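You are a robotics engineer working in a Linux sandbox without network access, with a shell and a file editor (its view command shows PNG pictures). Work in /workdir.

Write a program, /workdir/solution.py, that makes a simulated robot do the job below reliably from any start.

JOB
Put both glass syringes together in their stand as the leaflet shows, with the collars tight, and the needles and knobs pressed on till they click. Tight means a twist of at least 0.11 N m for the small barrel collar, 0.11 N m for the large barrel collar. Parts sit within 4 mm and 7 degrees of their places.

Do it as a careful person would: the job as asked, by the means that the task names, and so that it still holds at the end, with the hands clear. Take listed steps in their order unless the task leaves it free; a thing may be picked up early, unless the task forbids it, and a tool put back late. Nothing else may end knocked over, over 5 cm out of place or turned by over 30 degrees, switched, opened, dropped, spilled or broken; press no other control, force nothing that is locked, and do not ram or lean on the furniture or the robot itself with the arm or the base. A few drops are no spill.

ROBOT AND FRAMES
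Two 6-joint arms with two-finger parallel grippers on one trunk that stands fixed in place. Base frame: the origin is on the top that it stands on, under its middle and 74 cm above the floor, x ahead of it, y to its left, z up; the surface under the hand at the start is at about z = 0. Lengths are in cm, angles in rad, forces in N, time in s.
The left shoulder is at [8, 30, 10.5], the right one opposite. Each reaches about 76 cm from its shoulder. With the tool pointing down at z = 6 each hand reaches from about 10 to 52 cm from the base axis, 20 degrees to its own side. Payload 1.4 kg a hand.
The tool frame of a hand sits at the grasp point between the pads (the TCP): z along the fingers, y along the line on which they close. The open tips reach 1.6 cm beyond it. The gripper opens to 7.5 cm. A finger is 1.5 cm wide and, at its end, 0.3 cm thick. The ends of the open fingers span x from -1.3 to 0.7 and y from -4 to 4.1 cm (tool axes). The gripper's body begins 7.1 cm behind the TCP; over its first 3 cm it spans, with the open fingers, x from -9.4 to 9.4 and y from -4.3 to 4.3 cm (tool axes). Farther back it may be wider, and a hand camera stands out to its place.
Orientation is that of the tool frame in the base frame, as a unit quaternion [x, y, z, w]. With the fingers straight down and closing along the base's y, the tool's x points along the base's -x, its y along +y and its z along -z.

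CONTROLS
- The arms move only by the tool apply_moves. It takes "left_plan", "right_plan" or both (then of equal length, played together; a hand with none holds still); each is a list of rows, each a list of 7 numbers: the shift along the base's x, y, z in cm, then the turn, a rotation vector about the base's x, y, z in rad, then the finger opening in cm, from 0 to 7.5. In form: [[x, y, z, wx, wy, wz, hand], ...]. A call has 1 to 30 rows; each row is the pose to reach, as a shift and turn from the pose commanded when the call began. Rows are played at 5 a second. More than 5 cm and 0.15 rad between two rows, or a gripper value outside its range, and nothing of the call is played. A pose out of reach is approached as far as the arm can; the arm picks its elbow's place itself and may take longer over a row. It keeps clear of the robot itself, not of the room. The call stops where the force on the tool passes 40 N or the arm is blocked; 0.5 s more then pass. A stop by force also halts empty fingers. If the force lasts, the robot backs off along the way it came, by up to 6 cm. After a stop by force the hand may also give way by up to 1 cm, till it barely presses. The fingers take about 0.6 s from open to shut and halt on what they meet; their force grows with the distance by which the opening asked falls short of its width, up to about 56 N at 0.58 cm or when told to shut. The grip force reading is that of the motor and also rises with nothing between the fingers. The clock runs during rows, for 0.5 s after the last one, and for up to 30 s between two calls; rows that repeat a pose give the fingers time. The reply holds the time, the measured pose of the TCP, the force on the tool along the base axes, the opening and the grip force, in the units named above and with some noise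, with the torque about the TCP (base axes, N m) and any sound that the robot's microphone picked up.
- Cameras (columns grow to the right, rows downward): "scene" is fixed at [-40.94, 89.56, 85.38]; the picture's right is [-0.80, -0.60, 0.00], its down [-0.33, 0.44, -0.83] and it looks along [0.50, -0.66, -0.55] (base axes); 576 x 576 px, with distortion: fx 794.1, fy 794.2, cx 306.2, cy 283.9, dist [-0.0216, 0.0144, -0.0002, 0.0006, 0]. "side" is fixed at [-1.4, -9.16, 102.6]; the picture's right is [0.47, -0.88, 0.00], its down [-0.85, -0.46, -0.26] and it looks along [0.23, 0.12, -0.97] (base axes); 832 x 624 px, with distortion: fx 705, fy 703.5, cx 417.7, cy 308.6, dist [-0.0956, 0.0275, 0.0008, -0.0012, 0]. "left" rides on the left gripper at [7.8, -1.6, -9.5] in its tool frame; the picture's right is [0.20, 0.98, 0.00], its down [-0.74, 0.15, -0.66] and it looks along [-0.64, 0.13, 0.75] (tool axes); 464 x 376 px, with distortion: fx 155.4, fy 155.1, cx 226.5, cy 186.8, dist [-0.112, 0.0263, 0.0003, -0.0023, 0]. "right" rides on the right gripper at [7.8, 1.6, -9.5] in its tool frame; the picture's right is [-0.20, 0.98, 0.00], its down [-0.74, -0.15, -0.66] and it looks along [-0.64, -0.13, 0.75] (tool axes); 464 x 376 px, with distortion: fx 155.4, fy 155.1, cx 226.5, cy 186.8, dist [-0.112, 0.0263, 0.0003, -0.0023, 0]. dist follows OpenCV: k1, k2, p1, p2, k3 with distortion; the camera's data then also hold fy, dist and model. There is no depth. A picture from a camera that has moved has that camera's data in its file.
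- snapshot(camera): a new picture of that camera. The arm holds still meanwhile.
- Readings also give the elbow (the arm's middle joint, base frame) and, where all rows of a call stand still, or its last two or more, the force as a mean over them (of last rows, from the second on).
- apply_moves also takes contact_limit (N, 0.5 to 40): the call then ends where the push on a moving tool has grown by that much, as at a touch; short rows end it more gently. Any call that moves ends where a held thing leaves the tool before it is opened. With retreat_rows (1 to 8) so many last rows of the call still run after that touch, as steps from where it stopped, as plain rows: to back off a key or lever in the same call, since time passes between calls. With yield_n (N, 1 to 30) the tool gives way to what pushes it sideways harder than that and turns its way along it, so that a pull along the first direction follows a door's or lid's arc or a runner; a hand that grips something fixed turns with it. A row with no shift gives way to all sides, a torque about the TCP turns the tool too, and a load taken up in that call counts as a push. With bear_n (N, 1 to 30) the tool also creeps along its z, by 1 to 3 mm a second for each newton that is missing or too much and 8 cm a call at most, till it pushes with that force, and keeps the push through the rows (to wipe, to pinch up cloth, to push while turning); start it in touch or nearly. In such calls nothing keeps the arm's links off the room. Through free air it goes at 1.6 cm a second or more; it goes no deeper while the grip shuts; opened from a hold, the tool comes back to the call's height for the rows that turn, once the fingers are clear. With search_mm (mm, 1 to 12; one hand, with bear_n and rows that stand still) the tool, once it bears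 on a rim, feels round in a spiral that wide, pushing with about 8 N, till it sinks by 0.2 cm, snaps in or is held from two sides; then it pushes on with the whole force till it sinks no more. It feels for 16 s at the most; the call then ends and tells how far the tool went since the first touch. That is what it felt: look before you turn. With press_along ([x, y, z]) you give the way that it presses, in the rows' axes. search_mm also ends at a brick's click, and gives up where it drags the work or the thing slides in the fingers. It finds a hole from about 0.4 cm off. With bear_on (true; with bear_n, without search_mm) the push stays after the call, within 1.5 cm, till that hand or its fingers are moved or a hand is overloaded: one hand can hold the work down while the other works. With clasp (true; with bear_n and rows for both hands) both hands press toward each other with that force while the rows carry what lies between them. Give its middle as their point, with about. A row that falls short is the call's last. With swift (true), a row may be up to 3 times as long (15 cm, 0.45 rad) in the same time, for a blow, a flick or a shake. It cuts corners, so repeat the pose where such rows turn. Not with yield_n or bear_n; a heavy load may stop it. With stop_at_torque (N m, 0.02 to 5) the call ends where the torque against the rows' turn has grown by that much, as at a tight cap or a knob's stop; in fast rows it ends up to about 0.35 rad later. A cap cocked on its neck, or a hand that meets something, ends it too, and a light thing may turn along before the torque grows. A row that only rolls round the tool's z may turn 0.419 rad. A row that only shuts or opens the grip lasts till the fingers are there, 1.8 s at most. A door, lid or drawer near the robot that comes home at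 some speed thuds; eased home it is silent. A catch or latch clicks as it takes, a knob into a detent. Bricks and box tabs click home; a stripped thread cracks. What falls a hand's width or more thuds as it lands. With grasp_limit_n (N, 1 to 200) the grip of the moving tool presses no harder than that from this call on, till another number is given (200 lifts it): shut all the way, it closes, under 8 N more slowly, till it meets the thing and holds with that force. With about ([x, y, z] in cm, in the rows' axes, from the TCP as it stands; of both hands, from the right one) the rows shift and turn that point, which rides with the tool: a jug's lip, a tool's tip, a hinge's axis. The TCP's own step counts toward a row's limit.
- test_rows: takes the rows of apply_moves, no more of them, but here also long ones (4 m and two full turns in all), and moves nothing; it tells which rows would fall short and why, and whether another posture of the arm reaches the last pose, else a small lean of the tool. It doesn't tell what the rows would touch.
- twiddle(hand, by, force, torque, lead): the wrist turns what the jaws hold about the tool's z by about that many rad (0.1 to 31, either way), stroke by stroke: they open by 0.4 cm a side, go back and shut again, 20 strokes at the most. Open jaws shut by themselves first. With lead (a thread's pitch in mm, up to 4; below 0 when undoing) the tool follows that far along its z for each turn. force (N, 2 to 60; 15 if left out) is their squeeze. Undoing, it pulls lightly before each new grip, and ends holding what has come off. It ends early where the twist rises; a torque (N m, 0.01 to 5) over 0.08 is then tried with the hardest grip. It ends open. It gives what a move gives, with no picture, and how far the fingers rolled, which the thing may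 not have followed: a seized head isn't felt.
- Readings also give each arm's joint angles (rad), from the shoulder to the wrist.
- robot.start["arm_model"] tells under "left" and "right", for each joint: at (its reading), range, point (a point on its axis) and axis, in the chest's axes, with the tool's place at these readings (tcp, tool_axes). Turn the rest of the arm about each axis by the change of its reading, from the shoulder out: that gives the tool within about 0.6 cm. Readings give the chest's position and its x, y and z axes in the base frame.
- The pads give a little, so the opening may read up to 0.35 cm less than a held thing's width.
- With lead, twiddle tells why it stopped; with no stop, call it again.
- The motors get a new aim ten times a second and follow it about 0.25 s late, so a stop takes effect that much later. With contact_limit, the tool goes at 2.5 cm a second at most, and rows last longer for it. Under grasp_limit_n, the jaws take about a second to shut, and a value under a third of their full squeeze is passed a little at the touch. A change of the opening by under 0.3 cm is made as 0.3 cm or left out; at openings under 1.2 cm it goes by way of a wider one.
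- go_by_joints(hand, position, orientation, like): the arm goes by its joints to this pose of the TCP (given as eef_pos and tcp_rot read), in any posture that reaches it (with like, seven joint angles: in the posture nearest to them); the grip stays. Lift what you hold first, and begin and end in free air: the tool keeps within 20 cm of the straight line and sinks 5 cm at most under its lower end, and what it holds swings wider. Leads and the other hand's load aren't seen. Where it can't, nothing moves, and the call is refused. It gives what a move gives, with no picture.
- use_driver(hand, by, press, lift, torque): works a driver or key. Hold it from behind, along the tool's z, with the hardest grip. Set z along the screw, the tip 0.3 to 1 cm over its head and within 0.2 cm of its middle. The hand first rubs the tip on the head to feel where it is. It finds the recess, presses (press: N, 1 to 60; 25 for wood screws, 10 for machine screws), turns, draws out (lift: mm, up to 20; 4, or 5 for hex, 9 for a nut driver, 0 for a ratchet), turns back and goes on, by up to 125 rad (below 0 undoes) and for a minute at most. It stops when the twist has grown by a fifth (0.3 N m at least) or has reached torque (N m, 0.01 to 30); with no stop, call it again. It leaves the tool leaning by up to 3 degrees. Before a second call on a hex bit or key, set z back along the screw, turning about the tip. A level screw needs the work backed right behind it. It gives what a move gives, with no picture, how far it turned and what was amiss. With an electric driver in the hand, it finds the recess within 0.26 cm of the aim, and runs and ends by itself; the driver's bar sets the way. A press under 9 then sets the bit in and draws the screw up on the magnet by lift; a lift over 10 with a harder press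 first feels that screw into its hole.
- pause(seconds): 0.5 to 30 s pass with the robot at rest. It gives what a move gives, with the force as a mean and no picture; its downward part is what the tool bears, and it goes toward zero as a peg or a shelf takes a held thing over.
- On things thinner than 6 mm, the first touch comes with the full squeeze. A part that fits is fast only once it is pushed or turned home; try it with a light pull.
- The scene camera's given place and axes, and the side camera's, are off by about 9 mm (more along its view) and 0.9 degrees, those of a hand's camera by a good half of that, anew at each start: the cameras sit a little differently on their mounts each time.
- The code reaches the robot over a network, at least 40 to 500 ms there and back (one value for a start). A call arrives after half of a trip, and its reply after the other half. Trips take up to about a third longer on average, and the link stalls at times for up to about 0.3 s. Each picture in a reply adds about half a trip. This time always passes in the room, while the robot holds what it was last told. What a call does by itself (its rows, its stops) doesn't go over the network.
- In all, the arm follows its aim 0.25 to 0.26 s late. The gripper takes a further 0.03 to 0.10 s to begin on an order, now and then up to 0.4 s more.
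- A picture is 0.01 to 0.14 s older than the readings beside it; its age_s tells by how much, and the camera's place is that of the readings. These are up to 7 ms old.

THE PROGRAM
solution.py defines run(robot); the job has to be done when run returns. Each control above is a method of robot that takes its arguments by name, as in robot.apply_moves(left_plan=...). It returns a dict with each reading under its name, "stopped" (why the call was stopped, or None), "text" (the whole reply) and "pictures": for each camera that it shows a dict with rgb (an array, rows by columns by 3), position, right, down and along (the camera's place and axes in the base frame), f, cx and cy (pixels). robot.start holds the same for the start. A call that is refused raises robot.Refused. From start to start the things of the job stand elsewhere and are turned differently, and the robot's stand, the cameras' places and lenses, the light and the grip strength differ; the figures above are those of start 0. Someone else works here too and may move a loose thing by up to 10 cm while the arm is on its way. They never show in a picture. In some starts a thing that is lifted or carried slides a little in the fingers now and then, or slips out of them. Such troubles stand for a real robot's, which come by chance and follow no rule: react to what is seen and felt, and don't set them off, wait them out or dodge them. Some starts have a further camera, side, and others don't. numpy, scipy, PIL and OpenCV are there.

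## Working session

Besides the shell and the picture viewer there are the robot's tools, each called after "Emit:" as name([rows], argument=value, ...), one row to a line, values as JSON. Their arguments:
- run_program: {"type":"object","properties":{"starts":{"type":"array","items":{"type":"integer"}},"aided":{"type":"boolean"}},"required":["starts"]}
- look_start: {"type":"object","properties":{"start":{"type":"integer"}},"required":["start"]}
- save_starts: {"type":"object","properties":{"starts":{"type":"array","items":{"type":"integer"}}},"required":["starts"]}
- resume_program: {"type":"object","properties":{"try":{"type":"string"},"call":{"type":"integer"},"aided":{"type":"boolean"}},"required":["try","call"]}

Start 0 reads:
t: 0.0
left_eef_pos: [39.8, 29.68, 11.4]
left_tcp_rot: [0.0, 1.0, -0.002, -0.01]
left_ft_force: [0.1, 0.7, 0.1]
left_wrist_torque: [-0.01, -0.02, 0.01]
left_opening: 7.49
left_grasp_force: 0.2
left_joint angles: [0.007, 0.452, 0.0, 1.318, 1.395, 1.567, 0.007]
left_elbow: [19.5, 29.92, 34.3]
right_eef_pos: [39.47, -29.67, 12.22]
right_tcp_rot: [-0.001, 1.0, 0.003, -0.023]
right_ft_force: [0.1, -0.2, 0.4]
right_wrist_torque: [-0.01, 0.02, -0.01]
right_opening: 7.49
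right_grasp_force: 0.1
right_joint angles: [0.007, 0.464, 0.0, 1.271, 1.452, 1.566, 0.005]
right_elbow: [19.81, -29.91, 34.07]
chest position: [0.02, 0.0, 10.51]
chest axes: [[1.0, 0.0, 0.0], [0.0, 1.0, 0.0], [0.0, 0.0, 1.0]]
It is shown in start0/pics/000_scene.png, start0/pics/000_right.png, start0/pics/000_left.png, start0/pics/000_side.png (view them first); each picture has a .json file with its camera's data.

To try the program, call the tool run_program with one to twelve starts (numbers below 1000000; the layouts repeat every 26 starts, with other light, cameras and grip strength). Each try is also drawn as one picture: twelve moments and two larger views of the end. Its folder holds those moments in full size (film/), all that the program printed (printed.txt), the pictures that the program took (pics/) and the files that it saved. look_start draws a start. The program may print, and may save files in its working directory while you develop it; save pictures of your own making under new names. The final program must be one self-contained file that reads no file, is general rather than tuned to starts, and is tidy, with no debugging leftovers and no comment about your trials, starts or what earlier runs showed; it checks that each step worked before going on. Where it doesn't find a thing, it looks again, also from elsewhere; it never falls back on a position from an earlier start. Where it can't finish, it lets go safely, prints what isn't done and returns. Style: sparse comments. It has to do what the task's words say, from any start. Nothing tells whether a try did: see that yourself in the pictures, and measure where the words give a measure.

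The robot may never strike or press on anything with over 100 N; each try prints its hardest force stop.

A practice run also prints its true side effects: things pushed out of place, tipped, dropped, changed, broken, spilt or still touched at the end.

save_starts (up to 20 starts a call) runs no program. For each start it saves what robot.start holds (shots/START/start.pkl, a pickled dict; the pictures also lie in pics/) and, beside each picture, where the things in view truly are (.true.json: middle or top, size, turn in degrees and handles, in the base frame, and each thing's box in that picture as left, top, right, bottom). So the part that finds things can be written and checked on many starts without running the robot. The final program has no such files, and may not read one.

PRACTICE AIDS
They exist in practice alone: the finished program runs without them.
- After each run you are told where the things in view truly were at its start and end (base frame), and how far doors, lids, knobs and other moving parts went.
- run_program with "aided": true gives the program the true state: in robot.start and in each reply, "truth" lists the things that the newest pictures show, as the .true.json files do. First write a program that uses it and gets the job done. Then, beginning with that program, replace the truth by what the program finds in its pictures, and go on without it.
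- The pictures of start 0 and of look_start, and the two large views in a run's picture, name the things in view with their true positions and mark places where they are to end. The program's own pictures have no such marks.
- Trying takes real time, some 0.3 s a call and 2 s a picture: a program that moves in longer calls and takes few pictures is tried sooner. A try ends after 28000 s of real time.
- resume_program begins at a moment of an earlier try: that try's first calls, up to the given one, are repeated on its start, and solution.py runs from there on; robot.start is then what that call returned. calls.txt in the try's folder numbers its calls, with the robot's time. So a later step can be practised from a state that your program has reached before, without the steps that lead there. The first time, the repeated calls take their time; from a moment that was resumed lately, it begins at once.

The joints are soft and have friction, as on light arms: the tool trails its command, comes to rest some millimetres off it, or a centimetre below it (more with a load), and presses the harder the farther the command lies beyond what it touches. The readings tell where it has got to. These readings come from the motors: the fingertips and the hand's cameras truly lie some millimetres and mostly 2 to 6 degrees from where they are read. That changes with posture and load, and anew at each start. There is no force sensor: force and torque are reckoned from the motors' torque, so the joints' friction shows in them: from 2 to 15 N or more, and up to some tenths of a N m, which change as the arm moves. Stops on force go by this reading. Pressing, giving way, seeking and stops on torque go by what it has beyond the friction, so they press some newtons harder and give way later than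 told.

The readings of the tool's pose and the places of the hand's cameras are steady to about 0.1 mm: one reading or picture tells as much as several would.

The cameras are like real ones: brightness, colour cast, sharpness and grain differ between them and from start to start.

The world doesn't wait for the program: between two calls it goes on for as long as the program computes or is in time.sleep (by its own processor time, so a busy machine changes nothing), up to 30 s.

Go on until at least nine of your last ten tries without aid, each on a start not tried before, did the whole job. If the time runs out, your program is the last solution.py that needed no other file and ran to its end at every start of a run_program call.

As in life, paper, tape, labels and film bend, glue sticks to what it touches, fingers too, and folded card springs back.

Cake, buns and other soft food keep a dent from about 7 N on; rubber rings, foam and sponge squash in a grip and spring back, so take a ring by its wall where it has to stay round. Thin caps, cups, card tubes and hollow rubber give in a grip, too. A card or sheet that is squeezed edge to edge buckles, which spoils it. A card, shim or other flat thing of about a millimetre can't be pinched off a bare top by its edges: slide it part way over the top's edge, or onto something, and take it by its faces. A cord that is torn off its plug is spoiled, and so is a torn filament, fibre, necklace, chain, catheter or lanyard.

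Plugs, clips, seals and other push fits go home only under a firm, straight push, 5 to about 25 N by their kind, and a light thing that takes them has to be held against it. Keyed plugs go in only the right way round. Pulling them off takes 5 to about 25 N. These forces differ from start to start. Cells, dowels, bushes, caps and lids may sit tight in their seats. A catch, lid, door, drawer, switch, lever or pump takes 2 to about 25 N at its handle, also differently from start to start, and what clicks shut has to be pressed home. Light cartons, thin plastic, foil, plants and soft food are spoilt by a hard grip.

```bash
cd /workdir; ls -laR . | head -60; nproc; free -g; python3 -c "import sys,numpy,scipy,cv2,PIL;print(sys.version,numpy.__version__,scipy.__version__,cv2.__version__,PIL.__version__)"; pip list 2>/dev/null
```

```text
.:
total 16
drwxr-xr-x  4 agent agent 4096 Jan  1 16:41 .
drwxr-xr-x 22 root  root  4096 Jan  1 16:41 ..
drwxr-xr-x  2 agent agent 4096 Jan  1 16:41 pics
drwxr-xr-x  3 agent agent 4096 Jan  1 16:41 start0

./pics:
total 8
drwxr-xr-x 2 agent agent 4096 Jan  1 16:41 .
drwxr-xr-x 4 agent agent 4096 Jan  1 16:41 ..

./start0:
total 12
drwxr-xr-x 3 agent agent 4096 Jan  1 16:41 .
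drwxr-xr-x 4 agent agent 4096 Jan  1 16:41 ..
drwxr-xr-x 2 agent agent 4096 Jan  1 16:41 pics

./start0/pics:
total 1720
drwxr-xr-x 2 agent agent   4096 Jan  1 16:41 .
drwxr-xr-x 3 agent agent   4096 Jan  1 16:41 ..
-rw-r--r-- 1 agent agent    270 Jan  1  1970 000_left.json
-rw-r--r-- 1 agent agent 205402 Jan  1  1970 000_left.png
-rw-r--r-- 1 agent agent    276 Jan  1  1970 000_right.json
-rw-r--r-- 1 agent agent 226340 Jan  1  1970 000_right.png
-rw-r--r-- 1 agent agent    275 Jan  1  1970 000_scene.json
-rw-r--r-- 1 agent agent 531033 Jan  1  1970 000_scene.png
-rw-r--r-- 1 agent agent    273 Jan  1  1970 000_side.json
-rw-r--r-- 1 agent agent 763301 Jan  1  1970 000_side.png
2
               total        used        free      shared  buff/cache   available
Mem:               3           0           3           0           0           3
Swap:              0           0           0
3.13.15 (main, Aug  5 2026, 12:25:43) [GCC 15.3.0] 2.3.5 1.16.1 4.12.0 12.3.0
```

View /workdir/start0/pics/000_scene.png

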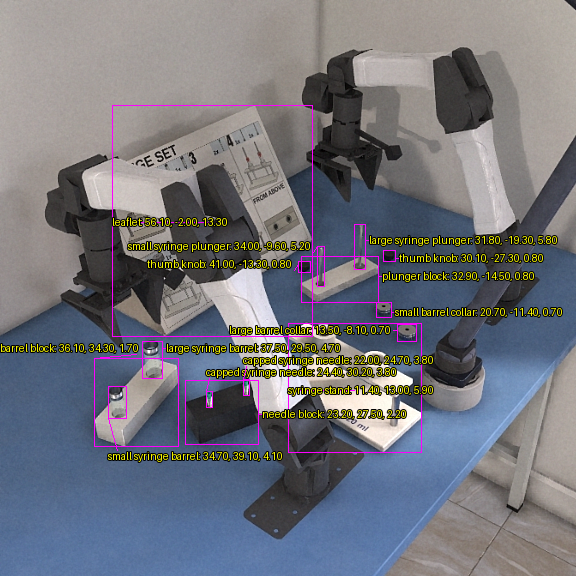

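View /workdir/start0/pics/000_side.png

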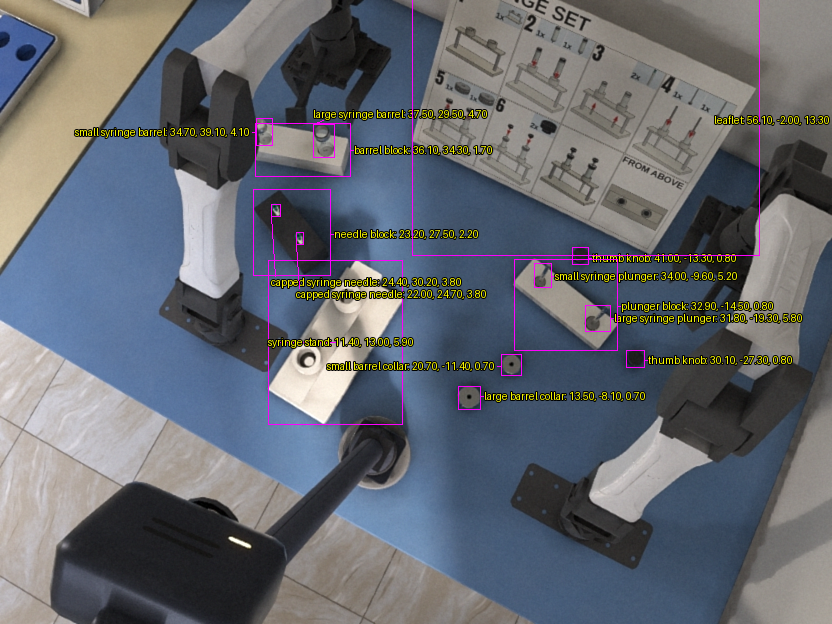

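View /workdir/start0/pics/000_left.png

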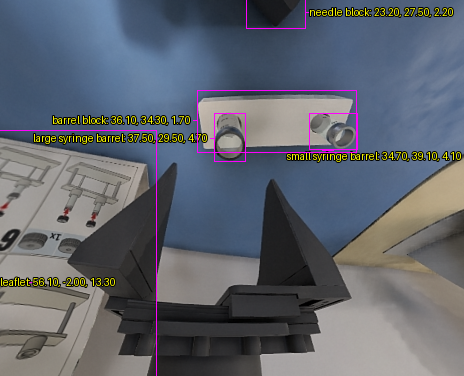

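View /workdir/start0/pics/000_right.png

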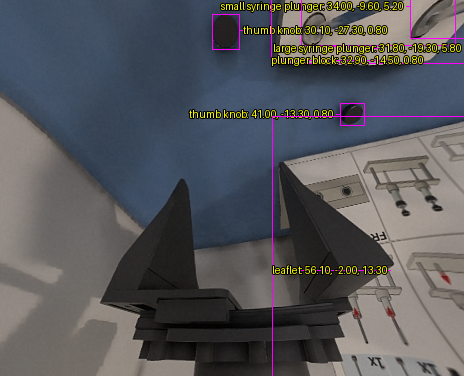

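Emit:
save_starts(starts=[0,1,2,3,4,5,6,7,8,9,10,11,12])

```text
shots/0: start.pkl, pics/000_scene.true.json, pics/000_right.true.json, pics/000_left.true.json, pics/000_side.true.json
shots/1: start.pkl, pics/000_scene.true.json, pics/000_right.true.json, pics/000_left.true.json, pics/000_side.true.json
shots/2: start.pkl, pics/000_scene.true.json, pics/000_right.true.json, pics/000_left.true.json, pics/000_side.true.json
shots/3: start.pkl, pics/000_scene.true.json, pics/000_right.true.json, pics/000_left.true.json, pics/000_side.true.json
shots/4: start.pkl, pics/000_scene.true.json, pics/000_right.true.json, pics/000_left.true.json, pics/000_side.true.json
shots/5: start.pkl, pics/000_scene.true.json, pics/000_right.true.json, pics/000_left.true.json, pics/000_side.true.json
shots/6: start.pkl, pics/000_scene.true.json, pics/000_right.true.json, pics/000_left.true.json, pics/000_side.true.json
shots/7: start.pkl, pics/000_scene.true.json, pics/000_right.true.json, pics/000_left.true.json, pics/000_side.true.json
shots/8: start.pkl, pics/000_scene.true.json, pics/000_right.true.json, pics/000_left.true.json, pics/000_side.true.json
shots/9: start.pkl, pics/000_scene.true.json, pics/000_right.true.json, pics/000_left.true.json, pics/000_side.true.json
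shots/10: start.pkl, pics/000_scene.true.json, pics/000_right.true.json, pics/000_left.true.json, pics/000_side.true.json
shots/11: start.pkl, pics/000_scene.true.json, pics/000_right.true.json, pics/000_left.true.json, pics/000_side.true.json
shots/12: start.pkl, pics/000_scene.true.json, pics/000_right.true.json, pics/000_left.true.json, pics/000_side.true.json
```

```bash
cd /workdir; cat start0/pics/*.json; which gcc g++ cc; python3 -m pip list 2>/dev/null; python3 -c "
import pkgutil
print(sorted(m.name for m in pkgutil.iter_modules() if not m.name.startswith('_')))"
```

```text
{"position": [32.2, 28.09, 20.97], "right": [-0.2019, 0.9794, 0.0017], "down": [0.7528, 0.1541, 0.64], "along": [0.6266, 0.1305, -0.7684], "f": 155.4, "cx": 226.5, "cy": 186.8, "fy": 155.1, "dist": [-0.112, 0.0263, 0.0003, -0.0023, 0], "model": "radial", "age_s": 0.038}{"position": [32.23, -28.11, 22.14], "right": [0.2024, 0.9793, -0.0036], "down": [0.7681, -0.1565, 0.6209], "along": [0.6075, -0.1284, -0.7839], "f": 155.4, "cx": 226.5, "cy": 186.8, "fy": 155.1, "dist": [-0.112, 0.0263, 0.0003, -0.0023, 0], "model": "radial", "age_s": 0.044}{"position": [-40.94, 89.56, 85.38], "right": [-0.7968, -0.6042, 0.0], "down": [-0.3343, 0.4409, -0.833], "along": [0.5033, -0.6637, -0.5533], "f": 794.1, "cx": 306.2, "cy": 283.9, "fy": 794.2, "dist": [-0.0216, 0.0144, -0.0002, 0.0006, 0], "model": "radial", "age_s": 0.108}{"position": [-1.4, -9.16, 102.6], "right": [0.4741, -0.8805, 0.0], "down": [-0.8497, -0.4575, -0.2619], "along": [0.2306, 0.1242, -0.9651], "f": 705.0, "cx": 417.7, "cy": 308.6, "fy": 703.5, "dist": [-0.0956, 0.0275, 0.0008, -0.0012, 0], "model": "radial", "age_s": 0.075}['OpenGL', 'PIL', 'abc', 'absl', 'antigravity', 'argparse', 'array', 'ast', 'asyncio', 'base64', 'bdb', 'binascii',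 'bisect', 'bz2', 'cProfile', 'calendar', 'cmath', 'cmd', 'code', 'codecs', 'codeop', 'collections', 'colorsys', 'compileall', 'concurrent', 'configparser', 'contextlib', 'contextvars', 'copy', 'copyreg', 'csv', 'ctypes', 'curses', 'cv2', 'dataclasses', 'datetime', 'dbm', 'decimal', 'difflib', 'dis', 'doctest', 'email', 'encodings', 'ensurepip', 'enum', 'etils', 'fcntl', 'filecmp', 'fileinput', 'fnmatch', 'fractions', 'fsspec', 'ftplib', 'functools', 'genericpath', 'getopt', 'getpass', 'gettext', 'glfw', 'glob', 'graphlib', 'grp', 'gzip', 'hashlib', 'heapq', 'hmac', 'html', 'http', 'idlelib', 'imaplib', 'importlib', 'importlib_resources', 'inspect', 'io', 'ipaddress', 'json', 'keyword', 'linecache', 'locale', 'logging', 'lzma', 'mailbox', 'math', 'mimetypes', 'mmap', 'modulefinder', 'mujoco', 'multiprocessing', 'netrc', 'ntpath', 'nturl2path', 'numbers', 'numpy', 'opcode', 'operator', 'optparse', 'os', 'pathlib', 'pdb', 'pickle', 'pickletools', 'pkgutil', 'platform', 'plistlib', 'poplib', 'posixpath', 'pprint', 'profile', 'pstats', 'pty', 'py_compile', 'pyclbr', 'pydoc', 'pydoc_data', 'pyexpat', 'queue', 'quopri', 'random', 're', 'readline', 'reprlib', 'resource', 'rlcompleter', 'robot_link', 'runpy', 'sched', 'scipy', 'secrets', 'select', 'selectors', 'shelve', 'shlex', 'shutil', 'signal', 'site', 'smtplib', 'socket', 'socketserver', 'sqlite3', 'sre_compile', 'sre_constants', 'sre_parse', 'ssl', 'stat', 'statistics', 'string', 'stringprep', 'struct', 'subprocess', 'symtable', 'sysconfig', 'syslog', 'tabnanny', 'tarfile', 'tempfile', 'termios', 'test', 'textwrap', 'this', 'threading', 'timeit', 'tkinter', 'token', 'tokenize', 'tomllib', 'trace', 'traceback', 'tracemalloc', 'tty', 'turtle', 'turtledemo', 'types', 'typing', 'typing_extensions', 'unicodedata', 'unittest', 'urllib',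 'uuid', 'venv', 'warnings', 'wave', 'weakref', 'webbrowser', 'wsgiref', 'xml', 'xmlrpc', 'xxlimited', 'xxlimited_35', 'xxsubtype', 'zipapp', 'zipfile', 'zipimport', 'zipp', 'zlib', 'zoneinfo']which: no gcc in (/usr/local/sbin:/usr/local/bin:/usr/sbin:/usr/bin:/sbin:/bin)
which: no g++ in (/usr/local/sbin:/usr/local/bin:/usr/sbin:/usr/bin:/sbin:/bin)
which: no cc in (/usr/local/sbin:/usr/local/bin:/usr/sbin:/usr/bin:/sbin:/bin)
```

Emit:
save_starts(starts=[13,14,15,16,17,18,19,20,21,22,23,24,25])

```text
shots/13: start.pkl, pics/000_scene.true.json, pics/000_right.true.json, pics/000_left.true.json, pics/000_side.true.json
shots/14: start.pkl, pics/000_scene.true.json, pics/000_right.true.json, pics/000_left.true.json, pics/000_side.true.json
shots/15: start.pkl, pics/000_scene.true.json, pics/000_right.true.json, pics/000_left.true.json, pics/000_side.true.json
shots/16: start.pkl, pics/000_scene.true.json, pics/000_right.true.json, pics/000_left.true.json, pics/000_side.true.json
shots/17: start.pkl, pics/000_scene.true.json, pics/000_right.true.json, pics/000_left.true.json, pics/000_side.true.json
shots/18: start.pkl, pics/000_scene.true.json, pics/000_right.true.json, pics/000_left.true.json, pics/000_side.true.json
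shots/19: start.pkl, pics/000_scene.true.json, pics/000_right.true.json, pics/000_left.true.json, pics/000_side.true.json
shots/20: start.pkl, pics/000_scene.true.json, pics/000_right.true.json, pics/000_left.true.json, pics/000_side.true.json
shots/21: start.pkl, pics/000_scene.true.json, pics/000_right.true.json, pics/000_left.true.json, pics/000_side.true.json
shots/22: start.pkl, pics/000_scene.true.json, pics/000_right.true.json, pics/000_left.true.json, pics/000_side.true.json
shots/23: start.pkl, pics/000_scene.true.json, pics/000_right.true.json, pics/000_left.true.json, pics/000_side.true.json
shots/24: start.pkl, pics/000_scene.true.json, pics/000_right.true.json, pics/000_left.true.json, pics/000_side.true.json
shots/25: start.pkl, pics/000_scene.true.json, pics/000_right.true.json, pics/000_left.true.json, pics/000_side.true.json
```

```bash
cd /workdir; ls -R shots/0; cat shots/0/pics/000_side.true.json; echo; python3 -c "
import pickle
d=pickle.load(open('shots/0/start.pkl','rb'))
for k,v in d.items():
    if k=='pictures':
        for c,p in v.items(): print(c,{a:(b.shape if hasattr(b,'shape') and a=='rgb' else b) for a,b in p.items()})
    else: print(k,repr(v))
"
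```

```text
shots/0:
pics
start.pkl

shots/0/pics:
000_left.json
000_left.png
000_left.true.json
000_right.json
000_right.png
000_right.true.json
000_scene.json
000_scene.png
000_scene.true.json
000_side.json
000_side.png
000_side.true.json
{"time_s": 0.0, "things": [{"name": "syringe stand", "centre": [11.4, 13.0, 5.9], "size": [22.0, 10.0, 11.8], "yaw": 177.0, "tilt": 0, "foot_top_z": [0.0, 11.8], "box": [268, 260, 402, 424]}, {"name": "small syringe barrel", "centre": [34.7, 39.1, 4.1], "size": [2.0, 2.0, 7.4], "yaw": -74.0, "tilt": 180, "foot_top_z": [0.4, 7.8], "box": [256, 118, 272, 145]}, {"name": "small syringe plunger", "centre": [34.0, -9.6, 5.2], "size": [1.5, 1.5, 9.2], "yaw": -103.0, "tilt": 0, "foot_top_z": [0.6, 9.8], "box": [534, 263, 551, 287]}, {"name": "large syringe barrel", "centre": [37.5, 29.5, 4.7], "size": [2.4, 2.4, 8.6], "yaw": -74.0, "tilt": 180, "foot_top_z": [0.4, 9.0], "box": [313, 124, 334, 157]}, {"name": "large syringe plunger", "centre": [31.8, -19.3, 5.8], "size": [1.9, 1.9, 10.4], "yaw": -103.0, "tilt": 0, "foot_top_z": [0.6, 11.0], "box": [585, 305, 610, 331]}, {"name": "capped syringe needle", "centre": [24.4, 30.2, 3.8], "size": [0.8, 0.8, 6.3], "yaw": -113.0, "tilt": 180, "foot_top_z": [0.6, 6.9], "box": [271, 204, 280, 216]}, {"name": "small barrel collar", "centre": [20.7, -11.4, 0.7], "size": [2.8, 2.8, 1.3], "yaw": -62.0, "tilt": 180, "foot_top_z": [0.0, 1.3], "box": [501, 354, 521, 375]}, {"name": "thumb knob", "centre": [41.0, -13.3, 0.8], "size": [2.4, 2.4, 1.6], "yaw": 22.0, "tilt": 0, "foot_top_z": [0.0, 1.6], "box": [572, 247, 588, 264]}, {"name": "capped syringe needle", "centre": [22.0, 24.7, 3.8], "size": [0.8, 0.8, 6.3], "yaw": -113.0, "tilt": 180, "foot_top_z": [0.6, 6.9], "box": [296, 232, 303, 244]}, {"name": "large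 barrel collar", "centre": [13.5, -8.1, 0.7], "size": [3.2, 3.2, 1.3], "yaw": -57.0, "tilt": 180, "foot_top_z": [0.0, 1.3], "box": [458, 386, 480, 409]}, {"name": "thumb knob", "centre": [30.1, -27.3, 0.8], "size": [2.4, 2.4, 1.6], "yaw": -23.0, "tilt": 0, "foot_top_z": [0.0, 1.6], "box": [626, 350, 644, 367]}, {"name": "barrel block", "centre": [36.1, 34.3, 1.7], "size": [16.0, 5.0, 3.4], "yaw": -74.0, "tilt": 0, "foot_top_z": [0.0, 3.4], "box": [255, 123, 350, 176]}, {"name": "needle block", "centre": [23.2, 27.5, 2.2], "size": [12.0, 5.0, 4.4], "yaw": -113.0, "tilt": 0, "foot_top_z": [0.0, 4.4], "box": [253, 189, 330, 275]}, {"name": "plunger block", "centre": [32.9, -14.5, 0.8], "size": [16.0, 5.0, 1.6], "yaw": -103.0, "tilt": 0, "foot_top_z": [0.0, 1.6], "box": [514, 259, 617, 350]}, {"name": "leaflet", "centre": [56.1, -2.0, 13.3], "size": [42.0, 19.3, 26.5], "yaw": -90.0, "tilt": 0, "foot_top_z": [0.0, 26.5], "box": [412, -17, 759, 255]}]}
stopped None
text 't: 0.0\nleft_eef_pos: [39.8, 29.68, 11.4]\nleft_tcp_rot: [0.0, 1.0, -0.002, -0.01]\nleft_ft_force: [0.1, 0.7, 0.1]\nleft_wrist_torque: [-0.01, -0.02, 0.01]\nleft_opening: 7.49\nleft_grasp_force: 0.2\nleft_joint angles: [0.007, 0.452, 0.0, 1.318, 1.395, 1.567, 0.007]\nleft_elbow: [19.5, 29.92, 34.3]\nright_eef_pos: [39.47, -29.67, 12.22]\nright_tcp_rot: [-0.001, 1.0, 0.003, -0.023]\nright_ft_force: [0.1, -0.2, 0.4]\nright_wrist_torque: [-0.01, 0.02, -0.01]\nright_opening: 7.49\nright_grasp_force: 0.1\nright_joint angles: [0.007, 0.464, 0.0, 1.271, 1.452, 1.566, 0.005]\nright_elbow: [19.81, -29.91, 34.07]\nchest position: [0.02, 0.0, 10.51]\nchest axes: [[1.0, 0.0, 0.0], [0.0, 1.0, 0.0], [0.0, 0.0, 1.0]]'
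t 0.0
left_eef_pos [39.8, 29.68, 11.4]
left_tcp_rot [0.0, 1.0, -0.002, -0.01]
left_ft_force [0.1, 0.7, 0.1]
left_wrist_torque [-0.01, -0.02, 0.01]
left_opening 7.49
left_grasp_force 0.2
left_joint angles [0.007, 0.452, 0.0, 1.318, 1.395, 1.567, 0.007]
left_elbow [19.5, 29.92, 34.3]
right_eef_pos [39.47, -29.67, 12.22]
right_tcp_rot [-0.001, 1.0, 0.003, -0.023]
right_ft_force [0.1, -0.2, 0.4]
right_wrist_torque [-0.01, 0.02, -0.01]
right_opening 7.49
right_grasp_force 0.1
right_joint angles [0.007, 0.464, 0.0, 1.271, 1.452, 1.566, 0.005]
right_elbow [19.81, -29.91, 34.07]
chest position [0.02, 0.0, 10.51]
chest axes [[1.0, 0.0, 0.0], [0.0, 1.0, 0.0], [0.0, 0.0, 1.0]]
scene {'position': array([-40.94,  89.56,  85.38]), 'right': array([-0.7968, -0.6042,  0.    ]), 'down': array([-0.3343,  0.4409, -0.833 ]), 'along': array([ 0.5033, -0.6637, -0.5533]), 'f': 794.1, 'cx': 306.2, 'cy': 283.9, 'fy': 794.2, 'dist': array([-0.0216,  0.0144, -0.0002,  0.0006,  0.    ]), 'model': 'radial', 'age_s': 0.108, 'rgb': (576, 576, 3)}
right {'position': array([ 32.23, -28.11,  22.14]), 'right': array([ 0.2024,  0.9793, -0.0036]), 'down': array([ 0.7681, -0.1565,  0.6209]), 'along': array([ 0.6075, -0.1284, -0.7839]), 'f': 155.4, 'cx': 226.5, 'cy': 186.8, 'fy': 155.1, 'dist': array([-0.112 ,  0.0263,  0.0003, -0.0023,  0.    ]), 'model': 'radial', 'age_s': 0.044, 'rgb': (376, 464, 3)}
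left {'position': array([32.2 , 28.09, 20.97]), 'right': array([-0.2019,  0.9794,  0.0017]), 'down': array([0.7528, 0.1541, 0.64  ]), 'along': array([ 0.6266,  0.1305, -0.7684]), 'f': 155.4, 'cx': 226.5, 'cy': 186.8, 'fy': 155.1, 'dist': array([-0.112 ,  0.0263,  0.0003, -0.0023,  0.    ]), 'model': 'radial', 'age_s': 0.038, 'rgb': (376, 464, 3)}
side {'position': array([ -1.4 ,  -9.16, 102.6 ]), 'right': array([ 0.4741, -0.8805,  0.    ]), 'down': array([-0.8497, -0.4575, -0.2619]), 'along': array([ 0.2306,  0.1242, -0.9651]), 'f': 705.0, 'cx': 417.7, 'cy': 308.6, 'fy': 703.5, 'dist': array([-0.0956,  0.0275,  0.0008, -0.0012,  0.    ]), 'model': 'radial', 'age_s': 0.075, 'rgb': (624, 832, 3)}
arm_model {'left': {'at': [0.00698, 0.45169, 0.0, 1.31685, 1.39452, 1.56643, 0.00663], 'range': [[-2.58309, 3.01942], [-1.53589, 2.05949], [0.0, 0.0], [0.03491, 3.05433], [-1.53589, 1.53589], [0.03491, 3.10669], [-2.05949, 2.05949]], 'point': [[6.0, 30.0, -4.09], [8.0, 29.98, 0.0], [8.0, 29.98, 0.0], [19.52, 29.9, 23.76], [44.72, 29.73, 24.83], [48.51, 29.71, 17.34], [44.49, 29.72, 13.9]], 'axis': [[0.0, 0.0, -1.0], [0.0069, 1.0, 0.0], [0.0, 0.0, 0.0], [0.0069, 1.0, 0.0], [0.0069, 1.0, 0.0], [0.9997, -0.0069, -0.0214], [0.0214, 0.0042, 0.9998]], 'slides': [False, False, False, False, False, False, False], 'tcp': [39.81, 29.67, 0.9], 'tool_axes': [[-0.9998, 0.0004, 0.0214], [0.0003, 1.0, -0.0042], [-0.0214, -0.0042, -0.9998]]}, 'right': {'at': [0.00681, 0.46461, 0.0, 1.27112, 1.45142, 1.56556, 0.00576], 'range': [[-2.58309, 3.01942], [-1.53589, 2.05949], [0.0, 0.0], [0.03491, 3.05433], [-1.53589, 1.53589], [0.03491, 3.10669], [-2.05949, 2.05949]], 'point': [[6.0, -30.0, -4.09], [8.0, -29.98, 0.0], [8.0, -29.98, 0.0], [19.83, -29.9, 23.6], [44.98, -29.73, 25.5], [48.59, -29.71, 17.93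], [44.48, -29.72, 14.58]], 'axis': [[0.0, 0.0, 1.0], [-0.0068, 1.0, 0.0], [0.0, 0.0, 0.0], [-0.0068, 1.0, 0.0], [-0.0068, 1.0, 0.0], [-0.9989, -0.0068, 0.0456], [-0.0457, 0.0049, -0.9989]], 'slides': [False, False, False, False, False, False, False], 'tcp': [39.49, -29.66, 1.7], 'tool_axes': [[-0.999, -0.001, 0.0456], [-0.0008, 1.0, 0.0049], [-0.0457, 0.0049, -0.9989]]}}
```

```bash
cd /workdir; mkdir -p dev v; cat > dev/mont.py <<'E'
import cv2,sys,numpy as np,os
def mont(files,out,cols,scale=1.0,labels=None):
    ims=[]
    for i,f in enumerate(files):
        im=cv2.imread(f) if isinstance(f,str) else f
        if im is None: continue
        im=cv2.resize(im,None,fx=scale,fy=scale,interpolation=cv2.INTER_AREA if scale<1 else cv2.INTER_CUBIC)
        if labels: cv2.putText(im,str(labels[i]),(4,18),0,0.6,(0,255,255),2)
        ims.append(im)
    h=max(i.shape[0] for i in ims);w=max(i.shape[1] for i in ims)
    rows=(len(ims)+cols-1)//cols
    o=np.zeros((rows*h,cols*w,3),np.uint8)
    for k,im in enumerate(ims):
        o[k//cols*h:k//cols*h+im.shape[0],k%cols*w:k%cols*w+im.shape[1]]=im
    cv2.imwrite(out,o)
E
python3 -c "
import sys;sys.path.insert(0,'dev')
from mont import *
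mont([f'shots/{i}/pics/000_scene.png' for i in range(9)],'v/a.png',3,1,list(range(9)))
mont([f'shots/{i}/pics/000_side.png' for i in range(6)],'v/b.png',2,1,list(range(6)))
im=cv2.imread('shots/0/pics/000_side.png')[0:270,400:780]
cv2.imwrite('v/c.png',cv2.resize(im,None,fx=4,fy=4,interpolation=cv2.INTER_CUBIC))
"; ls shots/*/pics/000_side.png | wc -l
```

```text
26
```

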